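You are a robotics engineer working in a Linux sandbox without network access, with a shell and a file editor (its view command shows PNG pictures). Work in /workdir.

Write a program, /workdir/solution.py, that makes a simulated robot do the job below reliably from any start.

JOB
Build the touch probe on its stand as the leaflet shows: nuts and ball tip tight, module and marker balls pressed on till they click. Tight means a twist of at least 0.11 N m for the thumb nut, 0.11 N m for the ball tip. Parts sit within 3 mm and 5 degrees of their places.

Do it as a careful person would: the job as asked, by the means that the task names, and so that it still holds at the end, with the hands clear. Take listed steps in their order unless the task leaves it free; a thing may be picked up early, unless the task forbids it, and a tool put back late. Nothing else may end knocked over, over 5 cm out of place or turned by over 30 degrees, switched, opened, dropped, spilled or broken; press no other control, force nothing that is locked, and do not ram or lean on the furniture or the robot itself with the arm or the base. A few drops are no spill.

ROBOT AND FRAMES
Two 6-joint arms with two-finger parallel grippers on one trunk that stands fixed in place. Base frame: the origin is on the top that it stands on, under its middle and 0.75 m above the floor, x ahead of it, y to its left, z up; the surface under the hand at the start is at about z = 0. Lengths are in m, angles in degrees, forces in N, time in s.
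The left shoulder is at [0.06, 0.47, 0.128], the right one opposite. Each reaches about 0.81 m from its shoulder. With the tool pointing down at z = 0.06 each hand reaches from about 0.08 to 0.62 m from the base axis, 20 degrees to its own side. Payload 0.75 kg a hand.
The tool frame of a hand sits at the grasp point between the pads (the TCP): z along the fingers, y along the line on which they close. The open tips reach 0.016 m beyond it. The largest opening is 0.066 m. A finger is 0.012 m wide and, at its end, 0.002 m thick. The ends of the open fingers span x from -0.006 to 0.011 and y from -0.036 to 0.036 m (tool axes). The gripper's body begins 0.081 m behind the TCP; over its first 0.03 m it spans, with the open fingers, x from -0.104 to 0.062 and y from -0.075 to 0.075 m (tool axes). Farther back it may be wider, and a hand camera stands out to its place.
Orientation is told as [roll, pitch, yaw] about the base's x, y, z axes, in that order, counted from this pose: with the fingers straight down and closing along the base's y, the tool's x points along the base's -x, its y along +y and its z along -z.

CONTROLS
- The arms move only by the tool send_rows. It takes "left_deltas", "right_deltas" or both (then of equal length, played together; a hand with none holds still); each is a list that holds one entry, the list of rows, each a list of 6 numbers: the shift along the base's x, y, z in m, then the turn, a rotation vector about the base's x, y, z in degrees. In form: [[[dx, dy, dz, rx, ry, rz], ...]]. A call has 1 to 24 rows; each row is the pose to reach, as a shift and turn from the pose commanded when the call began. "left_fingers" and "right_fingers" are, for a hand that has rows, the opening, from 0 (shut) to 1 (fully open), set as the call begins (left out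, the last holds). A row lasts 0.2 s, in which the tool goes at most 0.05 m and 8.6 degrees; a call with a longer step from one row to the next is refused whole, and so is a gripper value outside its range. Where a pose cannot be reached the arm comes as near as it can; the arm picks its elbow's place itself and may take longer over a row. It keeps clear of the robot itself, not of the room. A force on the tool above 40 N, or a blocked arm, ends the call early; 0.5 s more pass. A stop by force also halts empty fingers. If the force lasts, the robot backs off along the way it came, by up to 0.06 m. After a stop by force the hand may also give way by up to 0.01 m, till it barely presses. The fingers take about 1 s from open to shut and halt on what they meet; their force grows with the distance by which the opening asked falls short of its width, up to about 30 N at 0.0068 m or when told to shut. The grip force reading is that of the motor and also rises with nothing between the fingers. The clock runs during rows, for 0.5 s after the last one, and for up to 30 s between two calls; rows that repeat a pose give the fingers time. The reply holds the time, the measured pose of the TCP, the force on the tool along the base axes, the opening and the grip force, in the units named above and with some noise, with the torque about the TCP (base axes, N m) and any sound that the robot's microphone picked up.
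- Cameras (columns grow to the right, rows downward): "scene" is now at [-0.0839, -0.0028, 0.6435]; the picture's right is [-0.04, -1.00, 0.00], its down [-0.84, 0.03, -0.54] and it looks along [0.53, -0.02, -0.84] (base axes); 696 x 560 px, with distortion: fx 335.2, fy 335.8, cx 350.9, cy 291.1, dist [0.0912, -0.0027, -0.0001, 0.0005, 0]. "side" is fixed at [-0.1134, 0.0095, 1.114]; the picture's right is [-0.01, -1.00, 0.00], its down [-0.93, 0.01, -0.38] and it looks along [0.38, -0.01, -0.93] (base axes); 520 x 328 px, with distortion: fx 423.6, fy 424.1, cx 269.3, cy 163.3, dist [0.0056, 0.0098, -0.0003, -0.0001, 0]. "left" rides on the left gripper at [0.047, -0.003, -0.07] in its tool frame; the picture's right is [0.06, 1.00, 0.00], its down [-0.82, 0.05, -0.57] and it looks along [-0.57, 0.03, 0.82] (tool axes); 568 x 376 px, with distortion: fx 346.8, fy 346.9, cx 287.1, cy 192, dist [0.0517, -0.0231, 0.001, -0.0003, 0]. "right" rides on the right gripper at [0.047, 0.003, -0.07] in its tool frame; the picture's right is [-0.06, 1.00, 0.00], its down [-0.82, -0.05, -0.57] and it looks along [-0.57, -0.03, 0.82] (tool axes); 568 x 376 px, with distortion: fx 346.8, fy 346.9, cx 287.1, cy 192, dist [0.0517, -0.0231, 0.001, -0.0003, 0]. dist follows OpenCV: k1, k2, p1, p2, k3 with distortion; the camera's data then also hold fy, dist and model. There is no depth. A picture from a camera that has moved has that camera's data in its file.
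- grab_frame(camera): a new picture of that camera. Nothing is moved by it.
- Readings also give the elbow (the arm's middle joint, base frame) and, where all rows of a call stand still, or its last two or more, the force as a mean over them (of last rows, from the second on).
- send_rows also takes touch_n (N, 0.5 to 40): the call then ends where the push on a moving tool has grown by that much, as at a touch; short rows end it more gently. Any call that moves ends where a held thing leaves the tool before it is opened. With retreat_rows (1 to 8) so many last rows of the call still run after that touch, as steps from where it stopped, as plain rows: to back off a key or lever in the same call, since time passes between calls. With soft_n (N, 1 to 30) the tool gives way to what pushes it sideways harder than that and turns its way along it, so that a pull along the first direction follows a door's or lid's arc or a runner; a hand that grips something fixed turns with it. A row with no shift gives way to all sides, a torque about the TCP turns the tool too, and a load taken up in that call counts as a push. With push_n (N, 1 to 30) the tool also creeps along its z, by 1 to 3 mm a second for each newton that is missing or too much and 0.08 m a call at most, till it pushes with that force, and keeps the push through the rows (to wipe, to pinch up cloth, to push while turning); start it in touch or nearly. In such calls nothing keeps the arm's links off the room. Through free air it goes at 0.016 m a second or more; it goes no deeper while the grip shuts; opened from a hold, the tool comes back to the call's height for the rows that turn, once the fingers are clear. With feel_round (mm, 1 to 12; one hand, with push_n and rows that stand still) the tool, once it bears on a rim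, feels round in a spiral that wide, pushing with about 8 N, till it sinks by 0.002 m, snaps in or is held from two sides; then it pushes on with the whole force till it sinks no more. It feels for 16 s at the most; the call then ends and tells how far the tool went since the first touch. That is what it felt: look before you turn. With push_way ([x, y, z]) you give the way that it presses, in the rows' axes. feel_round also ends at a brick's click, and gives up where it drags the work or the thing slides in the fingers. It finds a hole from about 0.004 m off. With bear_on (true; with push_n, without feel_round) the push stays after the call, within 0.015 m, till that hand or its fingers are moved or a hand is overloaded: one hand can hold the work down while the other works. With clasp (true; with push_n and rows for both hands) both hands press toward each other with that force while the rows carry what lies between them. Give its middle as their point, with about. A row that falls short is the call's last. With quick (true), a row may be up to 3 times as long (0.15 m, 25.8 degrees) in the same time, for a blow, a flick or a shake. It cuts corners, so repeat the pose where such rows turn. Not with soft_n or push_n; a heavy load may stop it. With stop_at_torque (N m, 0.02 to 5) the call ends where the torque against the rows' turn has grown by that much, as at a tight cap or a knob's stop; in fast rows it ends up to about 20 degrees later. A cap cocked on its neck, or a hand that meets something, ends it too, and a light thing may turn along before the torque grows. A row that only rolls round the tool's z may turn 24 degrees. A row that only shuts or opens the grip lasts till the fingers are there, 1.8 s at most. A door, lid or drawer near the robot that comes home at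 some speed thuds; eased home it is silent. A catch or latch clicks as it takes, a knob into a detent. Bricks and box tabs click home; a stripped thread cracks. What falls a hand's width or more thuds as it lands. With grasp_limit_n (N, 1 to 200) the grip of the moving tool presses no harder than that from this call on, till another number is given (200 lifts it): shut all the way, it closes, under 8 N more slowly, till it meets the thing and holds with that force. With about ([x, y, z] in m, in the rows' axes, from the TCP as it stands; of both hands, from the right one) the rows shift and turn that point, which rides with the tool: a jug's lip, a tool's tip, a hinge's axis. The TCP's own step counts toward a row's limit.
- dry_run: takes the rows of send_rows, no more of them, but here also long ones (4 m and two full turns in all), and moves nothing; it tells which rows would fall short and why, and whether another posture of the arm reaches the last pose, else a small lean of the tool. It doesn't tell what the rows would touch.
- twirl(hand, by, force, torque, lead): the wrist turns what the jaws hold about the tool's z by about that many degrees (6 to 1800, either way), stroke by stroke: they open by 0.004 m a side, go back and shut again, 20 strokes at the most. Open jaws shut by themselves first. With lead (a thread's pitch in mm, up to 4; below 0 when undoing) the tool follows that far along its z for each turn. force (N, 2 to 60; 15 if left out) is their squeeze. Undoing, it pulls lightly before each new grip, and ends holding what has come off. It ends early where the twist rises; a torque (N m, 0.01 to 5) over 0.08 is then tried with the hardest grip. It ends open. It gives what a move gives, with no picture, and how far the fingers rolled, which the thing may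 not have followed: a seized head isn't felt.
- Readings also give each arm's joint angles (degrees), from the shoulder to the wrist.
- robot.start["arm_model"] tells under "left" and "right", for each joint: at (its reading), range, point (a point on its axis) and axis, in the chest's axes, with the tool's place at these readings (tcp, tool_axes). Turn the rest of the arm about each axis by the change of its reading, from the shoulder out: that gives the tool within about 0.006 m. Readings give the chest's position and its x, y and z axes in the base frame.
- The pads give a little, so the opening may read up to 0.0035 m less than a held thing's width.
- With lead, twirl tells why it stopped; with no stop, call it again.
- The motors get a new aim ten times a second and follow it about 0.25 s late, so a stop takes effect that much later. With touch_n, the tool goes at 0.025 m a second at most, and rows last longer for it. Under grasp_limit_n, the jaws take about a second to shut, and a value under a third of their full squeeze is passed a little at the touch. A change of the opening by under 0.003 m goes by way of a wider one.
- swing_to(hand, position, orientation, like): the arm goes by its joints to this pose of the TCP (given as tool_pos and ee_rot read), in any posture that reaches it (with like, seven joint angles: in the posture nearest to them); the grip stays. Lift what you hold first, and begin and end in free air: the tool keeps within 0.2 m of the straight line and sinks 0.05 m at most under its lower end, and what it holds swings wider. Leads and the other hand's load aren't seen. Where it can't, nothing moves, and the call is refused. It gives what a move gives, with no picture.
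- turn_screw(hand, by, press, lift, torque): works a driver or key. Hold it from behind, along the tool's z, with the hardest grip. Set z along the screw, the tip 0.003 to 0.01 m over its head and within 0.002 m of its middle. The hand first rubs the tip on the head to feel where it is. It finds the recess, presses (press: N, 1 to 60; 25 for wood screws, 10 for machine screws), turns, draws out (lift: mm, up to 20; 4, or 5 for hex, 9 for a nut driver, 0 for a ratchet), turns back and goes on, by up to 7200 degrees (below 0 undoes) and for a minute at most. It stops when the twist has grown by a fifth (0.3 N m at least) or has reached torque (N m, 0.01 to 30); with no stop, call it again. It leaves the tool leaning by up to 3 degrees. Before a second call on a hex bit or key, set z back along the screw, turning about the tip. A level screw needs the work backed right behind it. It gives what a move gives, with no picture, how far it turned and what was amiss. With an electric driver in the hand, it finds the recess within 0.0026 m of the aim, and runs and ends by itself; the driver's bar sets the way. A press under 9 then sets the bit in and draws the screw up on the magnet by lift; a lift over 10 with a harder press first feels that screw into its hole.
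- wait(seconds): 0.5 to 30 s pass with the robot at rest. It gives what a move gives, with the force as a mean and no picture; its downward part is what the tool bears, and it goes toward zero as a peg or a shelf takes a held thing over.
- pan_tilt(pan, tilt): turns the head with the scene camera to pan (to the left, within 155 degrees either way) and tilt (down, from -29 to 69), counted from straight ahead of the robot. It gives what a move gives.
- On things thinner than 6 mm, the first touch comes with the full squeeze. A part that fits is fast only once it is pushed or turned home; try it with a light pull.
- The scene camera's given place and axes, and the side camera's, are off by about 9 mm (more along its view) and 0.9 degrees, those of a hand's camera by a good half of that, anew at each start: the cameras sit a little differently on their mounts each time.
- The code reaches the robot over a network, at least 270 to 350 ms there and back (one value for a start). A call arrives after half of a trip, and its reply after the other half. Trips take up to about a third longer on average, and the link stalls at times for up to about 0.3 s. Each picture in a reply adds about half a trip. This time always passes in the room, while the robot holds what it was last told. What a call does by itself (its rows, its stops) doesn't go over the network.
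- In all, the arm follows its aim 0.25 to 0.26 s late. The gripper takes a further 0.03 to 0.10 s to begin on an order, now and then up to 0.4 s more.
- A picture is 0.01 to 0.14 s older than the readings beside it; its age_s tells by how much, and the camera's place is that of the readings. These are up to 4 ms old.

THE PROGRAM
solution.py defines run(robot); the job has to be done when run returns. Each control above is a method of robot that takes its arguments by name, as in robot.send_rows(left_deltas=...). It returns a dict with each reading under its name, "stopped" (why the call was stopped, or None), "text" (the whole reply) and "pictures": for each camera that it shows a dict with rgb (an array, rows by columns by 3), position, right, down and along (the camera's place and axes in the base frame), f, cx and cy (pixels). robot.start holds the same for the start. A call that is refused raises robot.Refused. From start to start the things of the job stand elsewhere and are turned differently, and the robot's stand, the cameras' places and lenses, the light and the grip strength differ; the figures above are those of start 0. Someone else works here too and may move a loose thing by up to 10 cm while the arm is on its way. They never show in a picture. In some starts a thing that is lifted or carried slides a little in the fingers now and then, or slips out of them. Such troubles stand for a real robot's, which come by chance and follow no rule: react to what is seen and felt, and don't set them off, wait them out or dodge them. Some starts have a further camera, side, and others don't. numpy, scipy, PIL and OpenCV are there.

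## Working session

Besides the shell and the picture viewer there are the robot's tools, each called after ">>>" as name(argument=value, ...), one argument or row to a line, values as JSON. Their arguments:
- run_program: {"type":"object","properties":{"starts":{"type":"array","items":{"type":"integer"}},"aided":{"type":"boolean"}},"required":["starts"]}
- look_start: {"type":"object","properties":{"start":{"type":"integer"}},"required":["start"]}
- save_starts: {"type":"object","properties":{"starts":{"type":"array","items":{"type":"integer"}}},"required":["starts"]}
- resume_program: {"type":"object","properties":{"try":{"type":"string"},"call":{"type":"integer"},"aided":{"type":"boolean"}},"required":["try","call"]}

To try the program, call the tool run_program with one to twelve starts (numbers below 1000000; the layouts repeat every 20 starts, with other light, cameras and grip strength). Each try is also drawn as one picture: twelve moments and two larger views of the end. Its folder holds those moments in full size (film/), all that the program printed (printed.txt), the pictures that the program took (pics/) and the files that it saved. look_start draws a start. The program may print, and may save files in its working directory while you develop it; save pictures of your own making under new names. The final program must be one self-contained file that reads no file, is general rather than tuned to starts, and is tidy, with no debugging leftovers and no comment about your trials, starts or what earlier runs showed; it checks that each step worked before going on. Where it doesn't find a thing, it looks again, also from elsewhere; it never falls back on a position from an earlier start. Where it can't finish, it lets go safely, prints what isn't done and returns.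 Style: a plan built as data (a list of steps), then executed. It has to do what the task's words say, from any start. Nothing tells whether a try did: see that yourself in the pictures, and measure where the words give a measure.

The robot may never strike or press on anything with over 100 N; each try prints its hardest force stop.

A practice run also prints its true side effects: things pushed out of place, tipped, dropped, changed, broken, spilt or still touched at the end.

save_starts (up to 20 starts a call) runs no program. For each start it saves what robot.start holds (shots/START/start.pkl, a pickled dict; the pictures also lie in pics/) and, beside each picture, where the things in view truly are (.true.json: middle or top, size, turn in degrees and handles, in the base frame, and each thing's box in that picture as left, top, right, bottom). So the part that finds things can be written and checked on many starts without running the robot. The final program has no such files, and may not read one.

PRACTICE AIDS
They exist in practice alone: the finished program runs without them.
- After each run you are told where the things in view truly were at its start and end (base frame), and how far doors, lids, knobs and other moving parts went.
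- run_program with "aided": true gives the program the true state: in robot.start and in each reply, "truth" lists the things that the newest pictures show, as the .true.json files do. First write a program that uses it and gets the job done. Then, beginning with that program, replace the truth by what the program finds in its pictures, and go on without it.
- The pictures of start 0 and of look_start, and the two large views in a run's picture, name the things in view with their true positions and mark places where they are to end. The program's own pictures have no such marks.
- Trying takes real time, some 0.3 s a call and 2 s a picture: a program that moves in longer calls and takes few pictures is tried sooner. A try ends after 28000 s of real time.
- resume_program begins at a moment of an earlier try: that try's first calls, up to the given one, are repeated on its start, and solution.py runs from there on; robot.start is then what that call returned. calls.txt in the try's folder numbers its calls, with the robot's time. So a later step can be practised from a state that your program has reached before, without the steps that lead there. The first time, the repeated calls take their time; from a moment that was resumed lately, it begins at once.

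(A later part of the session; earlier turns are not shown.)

```bash
cd /workdir && cat src/i_inspect.py src/j_grasp.py
```

```text
from h_survey import *

# ---------------------------------------------------------------- looking closely


def leaning_poses(world, kind, point):
    """Poses in which a kind of thing may lean on a board's edge, with its middle over a point."""
    poses = []
    for board, side in itertools.product(world.boards, (X, Y, -X, -Y)):
        outward = board.pose[:3, :3] @ side
        beyond = (point - board.middle) @ outward - BOARD.shape.corners[:, 0].max()
        if abs(beyond) < kind.shape.radius + 4 and board.distance(point) < kind.shape.radius + 6:
            poses += [about(point + 6 * Z, np.r_[0, 0, 3 - world.floor(point) * 0.7, lean * np.cross(Z, outward)]) @ pose
                      for lean in ((8,) if kind.bulky else (14, 26, 38))
                      for pose in resting_poses(world, kind, point, [0])]
    return poses


def track(thing, picture, doubt, others, reach):
    """Fits a thing's pose to one more picture; returns the doubt left and the share of its edges that fits."""
    others = [other for other in others if other is not thing]
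    thing.pose = matches(thing.kind, [thing.pose], [picture], reach, others=others)[0].pose
    doubt = doubt + doubts(1.5, 0.1)
    motion, doubt, share = picture.fit([thing], doubt, others, reach=4 + thing.kind.shape.size / 15)
    thing.pose = motion @ thing.pose
    thing.score = picture.scores(thing, np.zeros((1, 3)), others)[0]
    return doubt, share


def judge(world, part, pictures, kind):
    """The likeliest pose of a kind of thing in a part's place, from some close pictures."""
    point = part.middle * [1, 1, 0]
    others = [other for other in world.parts if other is not part and norm(other.middle - part.middle) < 150]
    leaning = leaning_poses(world, kind, point)
    families = [(resting_poses(world, kind, point, [lean], 12), 8 if lean else 3 if leaning else 0.4, 1 if lean else 1.15)
                for lean in kind.rests if lean < 180 or kind in world.fallen or part.tries > 2]
    families += [(leaning, 8, 1.05)] * bool(leaning)
    if kind is MODULE or part.tries > 1:
        families.append((resting_poses(world, kind, point, [12], 45), 8, 1.05))
    if kind in world.fallen or part.tries > 2:
        families += [(resting_poses(world, kind, point, ASKEW, 30), 10, 1), ([part.pose], 10, 1.05)]
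    verdicts = []
    for poses, lean_doubt, favour in families:
        for guess in matches(kind, poses, pictures, 9, (-8, -4, 0, 4, 8), others, play=0.6)[:3]:
            doubt, scores = doubts(1.5, lean_doubt, 8), []
            for picture in 2 * pictures:
                doubt, share = track(guess, picture, doubt, others, 2.5)
                scores.append(guess.score)
            guess.score = np.mean(scores[len(pictures):]) * (0.7 if guess.bottom < -6 else 1)
            verdicts.append((favour * guess.score, guess))
    return max(verdicts, key=lambda verdict: verdict[0])[1]


def mistaken(world, part, score, pictures):
    """Whether a part turns out to be one of another kind, which is then noted there."""
    kinds = [kind for kind in LOOK_ALIKES
             if kind is not part.kind and sum(other.kind is kind for other in world.assembly) < KIT[kind]]
    if part.kind in LOOK_ALIKES and kinds and score < SURE + 0.05:
        rival = max((judge(world, part, pictures, kind) for kind in kinds), key=SCORE)
        if rival.score > score + 0.08:
            if not world.lacking(rival.kind):
                for doubted in sorted((other for other in world.loose if other.kind is rival.kind), key=SCORE)[:1]:
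                    world.parts.remove(doubted)
            world.parts += [rival] * bool(world.lacking(rival.kind))
            return True
    return False


def close_view(world, arm, part, yaw, lean):
    screens = [other for other in world.parts if 9 < other.distance(part.middle) < 100]
    return world.viewpoint(arm, part.middle, 135 + 2 * part.kind.shape.size, yaw + world.whim(10), lean, screens)


def inspect(world, arm, part, yaw):
    """Looks closely at a loose part from two sides and notes its pose; forgets it if it isn't there."""
    pictures = []
    for turned, lean in ((80, -20), (0, 0), (-80, -10), (150, 0)):
        pose = close_view(world, arm, part, yaw + turned, lean) if len(pictures) < 2 else None
        if pose is not None and all(angle_between(moved(pose, CAMERA) - part.middle, picture.eye - part.middle) > 20
                                    for picture in pictures):
            pictures.append(world.look_from(arm, pose))
    verdict = judge(world, part, pictures, part.kind) if pictures else part
    if verdict.score < LIKELY + 0.05 or (pictures and mistaken(world, part, verdict.score, pictures)):
        world.lose(part)
        world.phantoms.append(part)
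        return False
    part.pose, part.score = verdict.pose, verdict.score
    return True


def look_around(world, point):
    """Looks for missing parts round a point, with both hands if it is near the stand."""
    near_stand = norm((point - world.stand.middle)[:2]) < 100
    pictures = []
    for arm in sorted(world.arms, key=lambda arm: arm not in world.busy) if near_stand else [world.nearest_arm(point)]:
        for turned in (60, 0, -60) if near_stand else (100, 35, -35, -100):
            yaw = bearing(point - arm.linkage.shoulder) + turned + world.whim(15)
            pictures += world.look_at(arm, point * [1, 1, 0], 320, yaw, 10)
    if pictures:
        find_parts(world, pictures, overview(pictures))


def search(world, kind):
    """Looks for a missing part where it was last seen, or else all over the table."""
    if world.leads:
        look_around(world, world.leads.pop())
    else:
        survey(world)
        world.leads = [world.stand.middle] * bool(world.lacking(kind))
from i_inspect import *

# ---------------------------------------------------------------- picking up

PAD = np.array([2.5, 0, 12])  # the spot between the fingertips that takes hold
HOVER = 40.0
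HOPELESS = 38  # the cost of a grasp that is sure to run into something
Grasp = namedtuple("Grasp", "cost grip width arm opening goal", defaults=[None] * 5)
COST = attrgetter("cost")


def awkwardness(world, arm, pose, opening, part, lift=HOVER):
    """How ill a tool pose suits the arm and the things round it."""
    if pose[2, 2] > -0.5:
        return np.inf
    q, raised = arm.solve(pose), arm.solve(shift(z=lift) @ pose)
    spare = min(arm.linkage.leeway(q, opening), arm.linkage.leeway(raised, opening))
    if spare < 0:
        return np.inf
    balls = arm.balls(q, opening)
    if (balls[:, 2] - balls[:, 3]).min() < -2:
        return np.inf
    gaps = world.gaps(balls, [part])
    return (3 * np.exp(-spare / 10) + 6 * np.exp(-spare / 1.5)
            + np.sum(4 * np.exp(-gaps.clip(-8) / 1.5) + 0.5 * np.exp(-gaps.clip(0) / 8))
            + world.overreach(balls) / 8 + norm(pose[:3, 3] - arm.linkage.shoulder) / 300 + abs(q[5]) / 400)


def fouling(part, pose, opening):
    """How badly the hand would meet the part itself, other than with the fingertips, on its way to a pose."""
    balls = hand_balls(round(opening))
    balls = balls[balls[:, 2] < -3]
    way = (pose, shift(z=20) @ pose, shift(z=45) @ pose, pose @ shift(z=-HOVER))
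    gap = (part.distance(np.array([moved(stop, balls[:, :3]) for stop in way])) - balls[:, 3]).min()
    return 4 * np.exp(-max(gap, -8) / 1.5)


@lru_cache(maxsize=None)
def symmetries(kind):
    """The turns after which a kind of part looks the same."""
    spins = [spun(2, angle) for angle in range(0, 360, kind.period or 15)]
    flip = about(kind.shape.middle, np.r_[0, 0, 0, 180 * Y])
    return spins + [flip @ spin for spin in spins] * kind.reversible


def grips(kind, leans):
    """Ways to hold a kind of part, with the hand leaning from its axis by each of some angles."""
    def spot(hold, lean):
        return hold.spot if abs(lean) < 90 else np.where(Z, kind.shape.middle, hold.spot)

    return [Grasp(abs(wrap(lean, 180)) / 15 + rank, inv(view_pose(spot(hold, lean), hold.direction + side, lean, PAD)),
                  hold.width)
            for lean in leans for rank, hold in enumerate(kind.holds) for side in (-90, 90)[:1 + (kind.period == 120)]]


def end_grips(kind):
    """Ways to hold a lying part by its two ends."""
    return [Grasp(0, inv(shift(*kind.shape.middle) @ spun(0, 90) @ view_pose((0, 0, 0), 0, lean, PAD)), kind.shape.height)
            for lean in range(0, kind.period or 1, 30)]


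def best_put(world, part, grasp, goals, lift):
    """Completes a grasp with the easiest way to put the part at one of the goals."""
    cost, goal = min(((cost + awkwardness(world, grasp.arm, goal @ turned @ inv(grasp.grip), grasp.width + 6, part, lift),
                       goal @ turned) for cost, goal in goals for turned in symmetries(part.kind)),
                     key=lambda put: put[0])
    return grasp._replace(cost=grasp.cost + cost, goal=goal)


def plan_grasp(world, arms, part, ways, goals, lift):
    """The best way to take a part to one of the goals, each of which comes with a cost."""
    kind, best = part.kind, Grasp(np.inf)
    if not kind.period:
        part.pose = frame(part.pose[:3, 3], part.pose[:3, 2], Z if 3 < tilt(part.pose) < 177 else X)
    foot = min(moved(part.pose, kind.shape.corners), key=lambda corner: corner[2])
    resting = shift(z=np.clip(world.floor(foot) - foot[2], 0, 6)) @ part.pose

    def take(arm, grasp, turned, room):
        grip, opening = grasp.grip @ turned, grasp.width + room
        cost = grasp.cost + (room < 10) * 1.5 + awkwardness(world, arm, resting @ inv(grip), opening, part)
        if cost < HOPELESS:
            cost += fouling(part, part.pose @ inv(grip), opening)
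        return Grasp(cost, grip, grasp.width, arm, min(opening, WIDEST))

    takes = [min((take(arm, grasp, turned, room) for turned in symmetries(kind) for room in (14, 7)), key=COST)
             for arm in arms for grasp in ways]
    for grasp in sorted(takes, key=COST):
        if grasp.cost + 1.5 < best.cost:
            best = min(best, best_put(world, part, grasp, goals, lift), key=COST)
    return best


def load_pose(arm):
    arm.load.pose = arm.pose @ arm.grip
    return arm.load.pose


def height_over(arm, goal):
    return moved(load_pose(arm), arm.load.kind.shape.middle)[2] - moved(goal, arm.load.kind.shape.middle)[2]


def sink(arm, goal, height, stride=15):
    """Lowers the held part till it is at a height over its goal or bears on something; returns its height."""
    for _ in range(16):
        above = height_over(arm, goal)
        if above < height or arm.push > TOUCH or arm.clicked:
            break
        arm.lower(np.clip(0.8 * (above - height) - 4, 2.2, stride))
    return height_over(arm, goal)


def pick_up(world, part, grasp):
    """Takes a part and lifts it clear; tells whether the hand has it."""
    arm = grasp.arm
    hover = part.pose @ inv(grasp.grip) @ shift(z=-HOVER)
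    world.travel(arm, shift(z=15) @ hover, max(grasp.opening, 44))
    arm.land(hover)
    seen = Thing(part.kind, part.pose)
    _, share = track(seen, arm.look(), doubts(1, 0.5, 1), [other for other in world.parts if other is not part], 5)
    if share < max(0.5 - 0.05 * part.tries, 0.3) or seen.score < LIKELY - 0.1:
        return False
    part.pose = seen.pose
    pose = part.pose @ inv(grasp.grip)
    arm.land(shift(z=15) @ pose, grasp.opening)
    if any(norm(arm.land(pose) * [1, 1, 0.7]) < allowed for allowed in (1.1, 1.4, 2, 3)):
        arm.set_fingers(0)
        width = arm.opening
        if -5 < width - grasp.width < 3.5:
            arm.load, arm.grip, arm.clicked = part, inv(arm.pose) @ part.pose, False
            arm.grip[1, 3] = grasp.grip[1, 3]
            tops = [other.top for other in world.assembly if norm((other.middle - part.middle)[:2]) < 45]
            arm.back_off((35 + max([part.bottom] + tops) - part.bottom) * Z)
            if arm.opening > min(width, grasp.width) - 3:
                return True
            sink(arm, part.pose, 0, stride=5)
    let_go(arm, grasp.opening)
    return False


def let_go(arm, opening):
    """Opens the hand and draws it back."""
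    arm.load = None
    arm.set_fingers(opening)
    arm.back_off(HOVER * unit(Z - arm.pose[:3, 2]))
```

```bash
cd /workdir && cat src/k_place.py src/l_screw.py src/m_plan.py
```

```text
from j_grasp import *

# ---------------------------------------------------------------- putting in place

SEEN = 0.4  # the share of a thing's edges that has to fit
CLEARANCE = 22.0  # the height over its entry from which a part is lined up


@dataclass(eq=False)
class Seat:
    kind: Kind
    host: Kind  # the part that bears it
    pose: np.ndarray  # its place in the host's frame
    entry: float  # the height over that place at which it begins to go in
    rest: float = 0  # the height at which it comes to rest before it is fastened
    press: float = 0  # for a catch, the force up to which it is pressed
    stroke: float = 0  # for a thread, the angle by which the hand has room to turn it at a time

    @property
    def lowest(self):
        """The height at which the hand lets go of the part."""
        return 0 if self.press else self.rest


def carrying(arm, goal, height):
    """The tool pose that has the held part at a height over a goal."""
    return shift(z=height) @ goal @ inv(arm.grip)


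def sight_load(arm, picture):
    """Measures how the part sits in the hand; tells whether it showed."""
    def outline(pose):
        return picture.trace(Thing(kind, pose)).weights.sum() + 3

    def fit(slip):
        slid, doubt = about(pad, axes @ slip) @ expected, np.diag(play ** 2 + np.abs(slip) * 0.7)
        motion, _, share = picture.fit([Thing(kind, slid)], axes @ doubt @ axes.T, reach=9, pivot=pad)
        evidence = 0.15 + (share - 0.15) * min(outline(motion @ slid) / outline(expected), 1.1)
        return evidence - 0.04 * np.clip(norm(slip / play) - 1.5, 0, 28) ** 0.5, motion @ slid

    kind, expected, fits = arm.load.kind, load_pose(arm), []
    pad, axes, play = moved(arm.pose, PAD), np.kron(np.eye(2), arm.pose[:3, :3]), np.r_[1.2, 0.4, 1.4, kind.play]
    slight = 1.8 * play * np.r_[[np.zeros(6)], np.eye(6), -np.eye(6)]
    gross = [np.r_[-drop * arm.pose[2, :3], lean * Y] for drop in (0, 5, 9, 15, 22) for lean in range(-40, 41, 10)]
    for slips in (slight, gross):
        fits += map(fit, slips)
        arm.load.score, pose = max(fits, key=lambda found: found[0])
        if arm.load.score > SURE + 0.12:
            break
    if arm.load.score > LIKELY:
        arm.grip = inv(arm.pose) @ pose
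    load_pose(arm)
    return arm.load.score > LIKELY


def sight_assembly(world, picture, seat, others=()):
    """Moves the stand with all that is on it, and then a seat's host, to where the picture has them."""
    def fit(start, slack, reach):
        guesses, doubt = [Thing(one.kind, start @ one.pose) for one in things], doubts([slack, slack, 0.7], 0.1, slack / 2)
        change, _, fitting = picture.fit(guesses, doubt, others, reach, moved(start, pivot))
        return fitting, change @ start

    pivot, stand, host = world.place(seat, seat.entry)[:3, 3], world.stand, world.host(seat)
    things = [part for part in world.assembly if part not in others]
    fits = [fit(np.eye(4), slack, reach) for slack, reach in ((1, 5), (3, 14), (6, 28))]
    if max(share for share, _ in fits) < SURE + 0.05:
        turns = [stand.pose @ spun(2, yaw) for yaw in range(-30, 31, 4)]
        fits += [fit(guess.pose @ inv(stand.pose), 3, 12)
                 for guess in matches(STAND, turns, [picture], 0.35 * norm(picture.eye - pivot), others=others)[:4]]
    stand.score, motion = next(one for one in fits if one[0] > max(share for share, _ in fits) - 0.06)
    if stand.score < SEEN:
        return False
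    for thing in things:
        thing.pose = motion @ thing.pose
    if host is not stand:
        play, _, share = picture.fit([host], doubts([0.4, 0.4, 0.02], 0.6 if host.kind is PLATE else 0.02, 0.8),
                                     [*things, *others], 6, host.pose[:3, 3])
        host.pose = play @ host.pose if share > LIKELY else host.pose
    level = about(pivot, np.r_[moved(motion, pivot) - pivot, rotvec(motion) * Z])
    for thing in things:
        thing.pose = level @ inv(motion) @ thing.pose
    return True


def in_place(world, part, seat):
    """Whether a part is in its seat, or on the thread that leads there."""
    home = Thing(part.kind, world.place(seat))
    askew = min(norm(rotvec(inv(home.pose @ turned) @ part.pose)) for turned in symmetries(part.kind))
    offset = part.middle - home.middle
    return norm(offset[:2]) < 2.5 and offset[2] < seat.lowest + 2.2 and askew < 13


def sight_seated(world, arm, part, seat):
    """Looks at a part from the side; tells whether it is in its place."""
    pose = close_view(world, arm, part, arm.yaw, -10 if part.kind.bulky else -20)
    picture = arm.look() if pose is None else world.look_from(arm, pose)
    sight_assembly(world, picture, seat, [part])
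    fits = []
    for height in np.arange(0, min(seat.entry, 12) + 1.5, 1.5):
        guess = Thing(part.kind, world.place(seat, height))
        motion, _, share = picture.fit([guess], doubts([0.2, 0.2, 1], 0.5, 1),
                                       [other for other in world.assembly if other is not part], reach=5)
        fits.append((share, motion @ guess.pose))
    part.score, part.pose = max(fits, key=lambda fit: fit[0])
    return part.score > SEEN and in_place(world, part, seat)


def steady_tilts(kind):
    return [lean for lean in (0, 12, 22, 30, 50) if lean <= kind.steady]


def free_places(world, arm, part, tilts):
    """Poses, each with a cost, in which to set a part down on a level spot with room round it.

    A part that is laid on its side had best point at the arm.
    """
    shape, others = part.kind.shape, [thing for thing in world.parts + world.fixtures if thing is not part]
    spots = np.array(list(itertools.product(range(160, 410, 20), range(-380, 381, 20), [0]))) + world.whim(10) * Y
    bother = norm(spots - part.middle) / 300
    bother += (shape.size + 60 - np.min([other.distance(spots + 12 * Z) for other in others], 0)).clip(0) / 8
    for user in (arm, world.nearest_arm(world.stand.middle)):
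        bother += ((np.abs(norm(spots - user.linkage.shoulder) - 390) - 50).clip(0) / 45) ** 2
    for board in world.boards:
        inside = np.abs(moved(inv(board.pose), spots)[:, :2]).max(1) - BOARD.shape.corners[:, 0].max()
        bother += 10 * (np.abs(inside) < shape.radius + 15)
    return [(bother[i] + (lean if lean < 60 else angle_between(pose[:3, 2], arm.linkage.shoulder - spots[i]) / 2) / 6, pose)
            for i in np.argsort(bother)[[0, 6]] for lean in tilts
            for pose in resting_poses(world, part.kind, spots[i], [lean], 30)[::1 + 4 * part.kind.bulky]]


def set_down(world, arm, goal):
    """Sets the held part down on the table."""
    world.travel(arm, carrying(arm, goal, 50))
    arm.land(carrying(arm, goal, 35))
    if sight_load(arm, arm.look()) and awkwardness(world, arm, carrying(arm, goal, 0), arm.opening, arm.load) < 30:
        arm.land(carrying(arm, goal, 5))
    sink(arm, goal, -4, stride=6)
    let_go(arm, arm.opening + 16)


def put_aside(world, arm):
    """Sets the held part down wherever there is room, upright if that can be done."""
    goals = [(cost + tilt(goal) / 15, goal) for cost, goal in free_places(world, arm, arm.load, (0, 12, 30, 50, 90))]
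    set_down(world, arm, best_put(world, arm.load, Grasp(0, arm.grip, arm.opening, arm), goals, HOVER).goal)


def look_past(world, arm, seat):
    """Sights the assembly from beside it, as the held part hides it from above."""
    def outlook(offset):
        shown = [picture.trace(Thing(part.kind, shift(*-offset) @ part.pose), [arm.load]).weights.sum()
                 for part in (world.stand, world.host(seat))]
        return shown[0] * shown[1] / (20 + awkwardness(world, arm, shift(*offset) @ start, arm.opening, arm.load, 0))

    picture, start = arm.look(), arm.pose
    load_pose(arm)
    offsets = [distance * way for distance in (60, 90, 120) for way in heading(np.arange(0, 360, 30))]
    world.travel(arm, shift(*max(offsets, key=outlook)) @ start)
    picture = arm.look()
    load_pose(arm)
    seen = sight_assembly(world, picture, seat, [arm.load])
    world.travel(arm, shift(z=10) @ start)
    return seen


def line_up(world, arm, seat, turned):
    """Holds the part over its place and measures where both are; tells whether it can go in from there."""
    def over(height):
        return carrying(arm, world.place(seat) @ turned, height)

    part = arm.load
    if part.kind.bulky:
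        arm.land(over(seat.entry + CLEARANCE + 10))
        if not look_past(world, arm, seat):
            return False
        arm.land(over(seat.entry + CLEARANCE + 10))
    arm.land(over(seat.entry + CLEARANCE))
    picture = arm.look()
    if not (sight_load(arm, picture) and (part.kind.bulky or sight_assembly(world, picture, seat, [part]))):
        return False
    if awkwardness(world, arm, over(seat.lowest + 1.5), arm.opening, part, seat.entry - seat.lowest) > 20:
        return False
    arm.land(over(seat.entry + 7))
    return True


def click_home(arm, force):
    """Presses the held part down ever harder, up to a force; tells whether it clicked."""
    for _ in range(8):
        if arm.clicked or arm.push > force:
            break
        arm.press(arm.grip[:3, 3], 3.5)
    arm.relax()
    return arm.clicked


def insert(world, arm, seat, turned):
    """Lowers the held part into its place, in some tries; tells whether it went in."""
    world.travel(arm, carrying(arm, world.place(seat) @ turned, seat.entry + CLEARANCE + 12 + 10 * seat.kind.bulky))
    inside = max(seat.entry - 4, (seat.entry + seat.rest) / 2 + 0.7)
    for attempt in range(9):
        if (attempt % 3 == 0 or seat.press) and not line_up(world, arm, seat, turned):
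            return False
        goal = shift(*(0.6 * heading(137.5 * attempt) * max(attempt - 1, 0) ** 0.5)) @ world.place(seat) @ turned
        arm.land(carrying(arm, goal, seat.entry - 4), free=False)
        if sink(arm, goal, inside - 2) < inside + 1.5 * bool(seat.press):
            sink(arm, goal, seat.rest - 3)
            if not seat.press or click_home(arm, seat.press):
                world.latched.add(seat)
                return True
    return False
from k_place import *

# ---------------------------------------------------------------- screwing

PITCH = 1.0
TIGHT = 0.11  # newton metres
SNUG = 0.15  # the height over its seat down to which a part is run before any is tightened


def screwing_pose(part, yaw):
    return view_pose(moved(part.pose, part.kind.holds[0].spot), yaw, 0, PAD * Z)


def screwing_stance(world, part, stroke):
    """The arm and the yaw in the middle of a stroke that keep the hand clearest of the rest."""
    def cost(stance):
        arm, yaw = stance
        roll = abs(arm.solve(screwing_pose(part, yaw))[5]) + stroke / 2
        return max(roll + 10 - JOINT_HIGH[5], 0) + sum(
            awkwardness(world, arm, screwing_pose(part, yaw + end), part.kind.holds[0].width + 8, part, 25)
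            for end in (-stroke / 2, stroke / 2))

    inward = (world.stand.middle - part.middle)[:2]
    return min(itertools.product(world.arms, [bearing(inward)] if norm(inward) > 10 else range(0, 360, 10)), key=cost)


def screw(world, part, seat, height, lowest):
    """Turns a part from one height down to a lower one, stroke by stroke.

    Tells whether it is then seen to have come down, and whether the twist has ended two strokes running.
    """
    def start():
        part.pose = world.place(seat, max(height, 0))
        return screwing_pose(part, yaw + seat.stroke / 2)

    width, lead, stops = part.kind.holds[0].width, PITCH * seat.stroke / 360, 0
    arm, yaw = screwing_stance(world, part, seat.stroke)
    world.travel(arm, shift(z=35) @ start(), width + 9)
    arm.land(shift(z=20) @ start())
    sight_assembly(world, arm.look(), seat, [part])
    arm.land(shift(z=12) @ start())
    arm.land(start())
    arm.relax()
    for count in range(1, 1 + round((height - lowest) / lead)):
        firm, twist = height < SNUG + 0.4, TIGHT + np.interp(height, (-1.5, -0.7), (0.005, 0.03))
        rows = np.linspace(arm.aim, arm.aim + seat.stroke * ROLL, 1 + round(seat.stroke / (5 if firm else 20)))
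        arm.send([arm.aim, *rows], width - (9 if firm else 4), stop_at_torque=twist)
        stops = stops + 1 if firm and "torque" in str(arm.reply["stopped"]) else 0
        if stops == 2 or arm.opening < width - 4.5:
            break
        height -= lead
        aim = arm.nearest(start()) + arm.sag
        arm.send([np.where(ROLL, arm.aim, aim)] * 2 + [aim], width + 9)
        arm.sag = arm.sag + 0.25 * (arm.nearest(start()) - arm.q)
        if count % 10 == 0:
            sight_assembly(world, arm.look(), seat, [part])
    let_go(arm, width + 9)
    return sight_seated(world, arm, part, seat) and part.pose[2, 3] < world.place(seat, 2.2)[2, 3], stops == 2
from l_screw import *

# ---------------------------------------------------------------- the plan

Step = namedtuple("Step", "task action arguments attempts", defaults=[(), 3])


def handy_grasp(world, part):
    """The best way to set a part down upright or, failing that, on its side; None if there is no way."""
    kind = part.kind
    ways = [(grips(kind, range(-130, 131, 10) if kind.bulky else range(-60, 61, 10)), steady_tilts(kind))]
    if tilt(part.pose) > 125:
        ways.append((grips(kind, (-140, -130, 130, 140)), [90]))
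    elif tilt(part.pose) > 60:
        ways.append((ways[0][0] if kind.bulky else end_grips(kind), kind.rests[:2][-1:]))
    grasps = [plan_grasp(world, [arm], part, held, free_places(world, arm, part, tilts), HOVER)
              for arm in world.arms for held, tilts in ways]
    return min((grasp for grasp in grasps if grasp.cost < HOPELESS), default=None,
               key=lambda grasp: grasp.cost + 15 * (60 < tilt(grasp.goal) < 125))


def bring(world, part, seat):
    """Takes a loose part to its seat; tells whether it is seen there."""
    goals, lift = [(0, world.place(seat, seat.lowest))], seat.entry - seat.lowest + CLEARANCE + 8
    ways = grips(part.kind, range(-20, 21, 10))
    grasp = plan_grasp(world, world.arms, part, ways, goals, lift)
    arm = grasp.arm if grasp.cost < HOPELESS else world.nearest_arm(part.middle + world.whim(60) * Y)
    yaw = bearing(-(part.pose @ inv(grasp.grip))[:3, 0] if arm is grasp.arm else part.middle - arm.linkage.shoulder)
    if not inspect(world, arm, part, yaw):
        return False
    if in_place(world, part, seat) and (seat in world.latched or not seat.press):
        return True
    world.latched.discard(seat)
    grasp = plan_grasp(world, [arm], part, ways, goals, lift)
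    if grasp.cost > min(13 + 2 * part.tries, 24):
        grasp = handy_grasp(world, part)
        if grasp and pick_up(world, part, grasp):
            set_down(world, grasp.arm, grasp.goal)
        return False
    if not (pick_up(world, part, grasp) and insert(world, arm, seat, inv(goals[0][1]) @ grasp.goal)):
        return False
    let_go(arm, grasp.width + 8)
    if sight_seated(world, arm, part, seat):
        return True
    world.fallen.add(part.kind)
    return False


def find_assembly(world, seat):
    """Looks for the stand from farther off, unless the last look has shown it."""
    if world.stand.score >= SEEN:
        return True
    arm = world.nearest_arm(world.stand.middle + world.whim(100) * Y)
    yaw = bearing(world.stand.middle - arm.linkage.shoulder) + world.whim(70)
    return any(sight_assembly(world, picture, seat) for picture in world.look_at(arm, world.stand.middle, 300, yaw, 10))


def build_in(world, seat):
    """Puts a part in its seat, and runs it down if it has a thread."""
    if not find_assembly(world, seat):
        return False
    if world.lacking(seat.kind):
        search(world, seat.kind)
        return False
    part = max((part for part in world.loose if part.kind is seat.kind),
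               key=lambda part: part.score - 0.1 * part.tries + (norm((part.middle - world.stand.middle)[:2]) < 60))
    part.tries += 1
    if part.tries > 6:
        world.lose(part)
        world.phantoms.append(part)
        return False
    if not bring(world, part, seat):
        return False
    if seat.stroke:
        height = (part.pose - world.place(seat))[2, 3]
        down, _ = screw(world, part, seat, seat.rest if height > seat.rest - 2 else height, SNUG)
        if not down:
            return False
    part.pose, part.seat = world.place(seat), seat
    return True


def tighten(world, seat):
    part = next(part for part in world.parts if part.seat is seat)
    done = find_assembly(world, seat) and all(screw(world, part, seat, SNUG, -2))
    part.pose = world.place(seat)
    return done


def fitting(verb, seat):
    return Step(f"{verb} {seat.kind.name}", build_in, [seat], 24)


def tightening(seat):
    return Step(f"tighten {seat.kind.name}", tighten, [seat], 5)


NUTS = [Seat(NUT, STAND, shift(*stud[:2], 74), entry=10.2, rest=6.5, stroke=60) for stud in STUDS]
BALL_TIP = Seat(TIP, STAR, shift(z=8), entry=11, rest=4.4, stroke=100)
CLEAR_HANDS = Step("take the hands clear", World.clear_hands)
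PLAN = [
    Step("find the stand", find_stand),
    Step("calibrate the arms", calibrate),
    fitting("press in", Seat(MODULE, STAND, shift(z=30.3), entry=5.7, rest=3.3, press=23)),
    fitting("put on", Seat(RING, STAND, shift(z=36), entry=48)),
    *[fitting("put in", Seat(CELL, RING, shift(*pocket[:2], 7), entry=5)) for pocket in POCKETS],
    fitting("put on", Seat(PLATE, STAND, shift(z=57), entry=27)),
    *[fitting("put on", Seat(BUSH, STAND, shift(*stud[:2], 64), entry=20)) for stud in STUDS],
    *[fitting("screw on", nut) for nut in NUTS],
    *[tightening(nut) for nut in NUTS],
    fitting("put on", Seat(STEM, PLATE, shift(z=19), entry=63)),
    fitting("put on", Seat(STAR, STEM, shift(z=55) @ spun(2, 60), entry=8)),
    fitting("screw on", BALL_TIP),
    tightening(BALL_TIP),
    *[fitting("press on", Seat(MARKER, STAR, shift(*pin[:2], 8), entry=6, rest=1, press=11)) for pin in PINS],
    CLEAR_HANDS,
]


def free_hands(world):
    """Puts down what a hand still holds after a mishap, and notes what it has lost."""
    for arm in world.arms:
        if arm.load:
            world.fallen.add(arm.load.kind)
            load_pose(arm)
        if arm.holding:
            tops = [other.top for other in world.assembly if norm((other.middle - arm.load.middle)[:2]) < 60]
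            arm.back_off((20 + max([arm.load.bottom] + tops) - arm.load.bottom) * Z)
            put_aside(world, arm)
        elif arm.load:
            world.lose(arm.load)
            let_go(arm, 30)


def execute(world, step):
    """Tries a step till it is seen to have worked; tells whether it has."""
    for _ in range(step.attempts):
        with suppress(Mishap, world.robot.Refused):
            free_hands(world)
            if step.action(world, *step.arguments):
                return True
    return False


def run(robot):
    world = World(robot)
    undone = list(itertools.dropwhile(lambda step: execute(world, step), PLAN))
    if undone and execute(world, CLEAR_HANDS):
        undone.remove(CLEAR_HANDS)
    for step in undone:
        print("not done:", step.task)
```

```bash
cd /workdir && cat dev/hooks.py dev/m_none.py build.py dev/ed.py; ls dev tmp | head -150
```

```text
# ---- development hooks
import pickle,time,traceback,sys
np.set_printoptions(precision=2,suppress=True,linewidth=200)
LOG=[]; STATE={}
def note(*a):
    LOG.append(dict(what='note',n=STATE.get('n'),text=' '.join(str(x) for x in a)))
def brief(p): return np.r_[p[:3,3],tilt(p),bearing(p[:3,0])].round(1)
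def snap(w): return dict(parts=[(t.kind.name,t.pose.copy(),t.score,SEATS.index(t.seat) if t.seat else None) for t in w.parts],boards=[(t.kind.name,t.pose.copy()) for t in w.boards],extra=[(t.kind.name,t.pose.copy()) for t in w.fixtures[3:]],
    arms=[dict(offsets=a.offsets,mount=a.mount,given_mount=a.given_mount,footing=a.footing,aim=a.aim,sag=a.sag,q=a.q,opening=a.opening,casts=a.casts,linkage=dict(a.linkage.__dict__)) for a in w.arms],busy=[a.side for a in w.busy],loads=[(w.parts.index(a.load),a.grip) if a.load in w.parts else None for a in w.arms])
class Spy:
    def __init__(s,robot): s.robot=robot; s.start=robot.start; s.Refused=robot.Refused; STATE['n']=0
    def __getattr__(s,name):
        def call(**k):
            t=time.time(); r=getattr(s.robot,name)(**k); STATE['n']+=1
            if r.get('truth'): STATE['truth']=r['truth']
            LOG.append(dict(what='call',n=STATE['n'],name=name,k=k,dt=time.time()-t,at=time.time(),r={a:b for a,b in r.items() if a!='pictures'},by=[f.name for f in traceback.extract_stack()[-8:-1]]))
            return r
        return call
_look=Arm.look
def look(s):
    p=_look(s); p.n=STATE['n']
    LOG.append(dict(what='look',n=p.n,side=s.side,png=cv2.imencode('.png',p.rgb)[1],pose=p.pose.copy(),q=p.q,opening=s.opening,tool=s.pose,focal=p.focal,centre=p.centre,lens=p.lens,by=traceback.extract_stack()[-2].name))
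    return p
Arm.look=look
def spy_on(name,show):
    f=globals()[name]
    def g(*a,**k):
        r=f(*a,**k); note(name,show(r,*a,**k)); return r
    globals()[name]=g
spy_on('sight_stand',lambda r,p,s,sl:(brief(r[0]),round(r[1],2)))
spy_on('adjust',lambda r,w,s,m:(brief(w.stand.pose),r[:-36].reshape(-1,6).std(0),np.abs(r[-36:]).max().round(1)))
spy_on('sight_fingers',lambda r,a,p:None if r is None else step_between(a.mount,r))
def run(robot):
    t0=time.time(); spy=Spy(robot)
    try: main(spy)
    except SystemError: print('halt')
    except Exception as e: note('tb',traceback.format_exc(limit=-4)); print('CRASH',repr(e)[:100])
    finally:
        start={k:v for k,v in STATE.get('start',robot.start).items() if k!='pictures'}
        pickle.dump(dict(log=LOG,start=start,world=snap(STATE['world']) if 'world' in STATE else None),open('data.pkl','wb'))
        open('notes.txt','w').write(''.join(f"{l['n']} {l['text']}\n" for l in LOG if l['what']=='note'))
        print('real',round(time.time()-t0),'calls',round(sum(l['dt'] for l in LOG if l['what']=='call')))
_init=World.__init__
def init(s,robot): _init(s,robot); STATE['world']=s
World.__init__=init
def short(k): return k.name.split()[-1]
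def true_of(part):
    c=[t for t in STATE.get('truth') or [] if t['name']==part.kind.name]
    if not c: return None
    t=min(c,key=lambda t:norm(1000*np.array(t['centre'])-part.middle)); return (1000*np.array(t['centre'])).round(1),t.get('tilt'),t.get('yaw')
def force(a): return np.array(a.reply[a.side+'_ft_force'])
spy_on('judge',lambda r,w,p,P,k:f"{short(r.kind)} {r.middle} tilt {tilt(r.pose):.0f} score {r.score:.2f} views {len(P)} true {true_of(r)}")
spy_on('plan_grasp',lambda r,w,arms,p,*a:f"{short(p.kind)} cost {r.cost:.1f}"+(f" {r.arm.side} open {r.opening} lean {180-tilt(r.grip):.0f}" if r.arm else ''))
spy_on('pick_up',lambda r,w,p,g:f"{r} opening {g.arm.opening:.1f} "+(f"grip-plan {step_between(g.grip,g.arm.grip)}" if r else ''))
_sl=sight_load
def sight_load(a,p):
    g=a.grip.copy(); r=_sl(a,p); note('sight_load',round(a.load.score,2),step_between(g,a.grip))
    LOG.append(dict(what='load',n=p.n,kind=a.load.kind.name,before=g,after=a.grip.copy())); return r
_sa=sight_assembly
def sight_assembly(w,p,*x):
    g=w.stand.pose; h=inv(g)@w.host(x[0]).pose; r=_sa(w,p,*x); h2=inv(w.stand.pose)@w.host(x[0]).pose; note('sight_assembly',round(w.stand.score,2),step_between(g,w.stand.pose)[[0,1,2,5]],'stand',brief(w.stand.pose),'host',step_between(h,h2),'now',np.r_[h2[:2,3],rotvec(h2)])
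    LOG.append(dict(what='assembly',n=p.n,motion=np.eye(4),things=[(t.kind.name,t.pose.copy()) for t in w.assembly])); return r
spy_on('sink',lambda r,a,g,h,**k:f"to {h:.1f} at {r:.1f} miss {(g[:3,3]-a.load.pose[:3,3])[:2]} askew {rotvec(g@inv(a.load.pose)).round(1)} F {force(a)}")
spy_on('insert',lambda r,*a:r)
spy_on('click_home',lambda r,*a:r)
spy_on('set_down',lambda r,w,a,g:brief(g))
spy_on('look_around',lambda r,w,p:(p,len(w.parts)))
spy_on('survey',lambda r,w:len(w.parts))
_land=Arm.land
def land(s,*a,**k):
    r=_land(s,*a,**k); LOG.append(dict(what='land',n=STATE['n'],miss=r,k=s.landings,free=k.get('free',True),by=traceback.extract_stack()[-2].name)); return r
Arm.land=land
SEATS=[(list(s.arguments)+[None])[0] for s in PLAN]
BUDGET=dict(total=1700,step=330)
def stepper(i,f):
    def g(w,*seat):
        if STATE.get('step')!=i: STATE['step'],STATE['since']=i,STATE['n']
        if STATE['n']-STATE.get('n0',0)>BUDGET['total'] or STATE['n']-STATE['since']>BUDGET['step']: print('BUDGET at',PLAN[i].task if len(PLAN)>i else i); raise SystemError
        if seat: LOG.append(dict(what='step',n=STATE['n'],i=i,world=snap(w))); note('==== step',i,f.__name__,seat[0].kind.name)
        return guarded(f,w,*seat)
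    return g
def guarded(f,w,*a):
    try: return f(w,*a)
    except (Mishap,w.robot.Refused) as e:
        note('!','!'+type(e).__name__,str(e)[:150],[str(a.reply['stopped'] or ('short' if a.astray else 'lost')).split('): ')[-1][:30] for a in w.busy]); raise
    except SystemError: raise
    except Exception as e:
        STATE['crashes']=STATE.get('crashes',0)+1; note('!','!CRASH',repr(e)[:100],traceback.extract_tb(e.__traceback__)[-1].name); print('CRASH',repr(e)[:60])
        if STATE['crashes']>2: raise
        note('tb',traceback.format_exc(limit=-3))
PLAN=[s._replace(action=stepper(i,s.action)) for i,s in enumerate(PLAN[:-1])]+PLAN[-1:]
_fh=free_hands
def free_hands(w): guarded(_fh,w)
_ss=sight_seated
def sight_seated(w,a,part,seat):
    r=_ss(w,a,part,seat); s=step_between(w.place(seat),part.pose).round(1); note('seated',f"{s[2]}{'' if r else '!NO'}",round(part.score,2),s,'true',true_of(part))
    LOG.append(dict(what='thing',n=STATE['n'],kind=part.kind.name,pose=part.pose.copy())); return r
spy_on('screw',lambda r,*a:r)
def restore(robot,s,start):
    r=type('R',(),{})(); r.start=start; w=World(r); w.robot=robot
    kinds={k.name:k for k in list(globals().values())+list(PEGS) if isinstance(k,Kind)}
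    for a,x in zip(w.arms,s['arms']):
        a.robot=robot
        for k in ('offsets','mount','given_mount','footing','aim','sag','q','opening','casts'): setattr(a,k,x.get(k,a.sag))
    w.parts=[Thing(kinds[n],p,sc,None if b is None else SEATS[b]) for n,p,sc,b in s['parts']]; w.stand=w.parts[0]
    w.boards=[Thing(kinds[n],p) for n,p in s['boards']]; w.fixtures+=[Thing(kinds[n],p) for n,p in s['extra']]
    w.busy={a for a in w.arms if a.side in s['busy']}
    for a,x in zip(w.arms,s['loads']):
        if x: a.load,a.grip=w.parts[x[0]],x[1]
    return w

"""python build.py            -> final program
   python build.py dev/x.py   -> program with development hooks and the main() of that file"""
import sys,glob,re
files=sorted(glob.glob('/workdir/src/*.py'))
text=open(files[0]).read().rstrip()+'\n'
for f in files[1:]: text+='\n\n'+re.sub(r'^from [a-z]_\w+ import \*\n','',open(f).read(),flags=re.M).strip()+'\n'
if sys.argv[1:]:
    text=text.replace('def run(robot):','def main(robot):')+open('/workdir/dev/hooks.py').read()
    for f in sys.argv[1:]: text+='\n'+open(f).read()
open('/workdir/solution.py','w').write(text); compile(text,'solution.py','exec'); print(len(text.split('\n')),'lines')
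def sub(f,*pairs):
    f='/workdir/src/'+f if '/' not in f else f; s=open(f).read()
    for a,b in zip(pairs[::2],pairs[1::2]):
        if isinstance(a,tuple):
            assert s.count(a[0])==1,(s.count(a[0]),a[0]); i=s.index(a[0]); j=s.index(a[1],i+1) if a[1] else len(s); s=s[:i]+b+s[j:]
        else:
            assert s.count(a)==1,(s.count(a),a); s=s.replace(a,b)
    open(f,'w').write(s)
dev:
calib.py
calls.py
check.py
ed.py
explore2.py
explore_lib.py
found.py
fric.py
gap.py
hooks.py
joints.py
kin.py
lag.py
lands.py
m_ident.py
m_none.py
m_survey.py
m_top.py
m_x.py
n.sh
resume.py
show.py
slips.py
sum.py
t_detect.py
t_plan.py
tight.py
twist.py
util.py
v_at.py
v_load.py
v_miss.py
v_zoom.py

tmp:
a.png
b.png
d1.txt
d2.txt
det.txt
det1.txt
det2.txt
det_010_start22.png
det_010_start24.png
det_010_start25.png
det_010_start27.png
det_010_start30.png
det_010_start32.png
det_010_start35.png
det_010_start36.png
det_026_start65.png
det_026_start67.png
det_026_start68.png
det_026_start76.png
dry.py
dry2.py
e.py
e1.py
e2.py
e3.py
e4.py
leaf.png
loads.pkl
m_resume.py
p1.txt
p2.txt
run_settle.py
run_settle2.py
sc0.png
sc12.png
sc16.png
sc4.png
sc8.png
src_024
src_027
src_029
standposes.pkl
t.py
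t1.py
t2.py
t2.txt
t3.py
t4.py
t5.py
t79.py
t80.py
t81.py
t82.py
t83.py
t84.py
t85.py
t86.py
t87.py
t88.py
```

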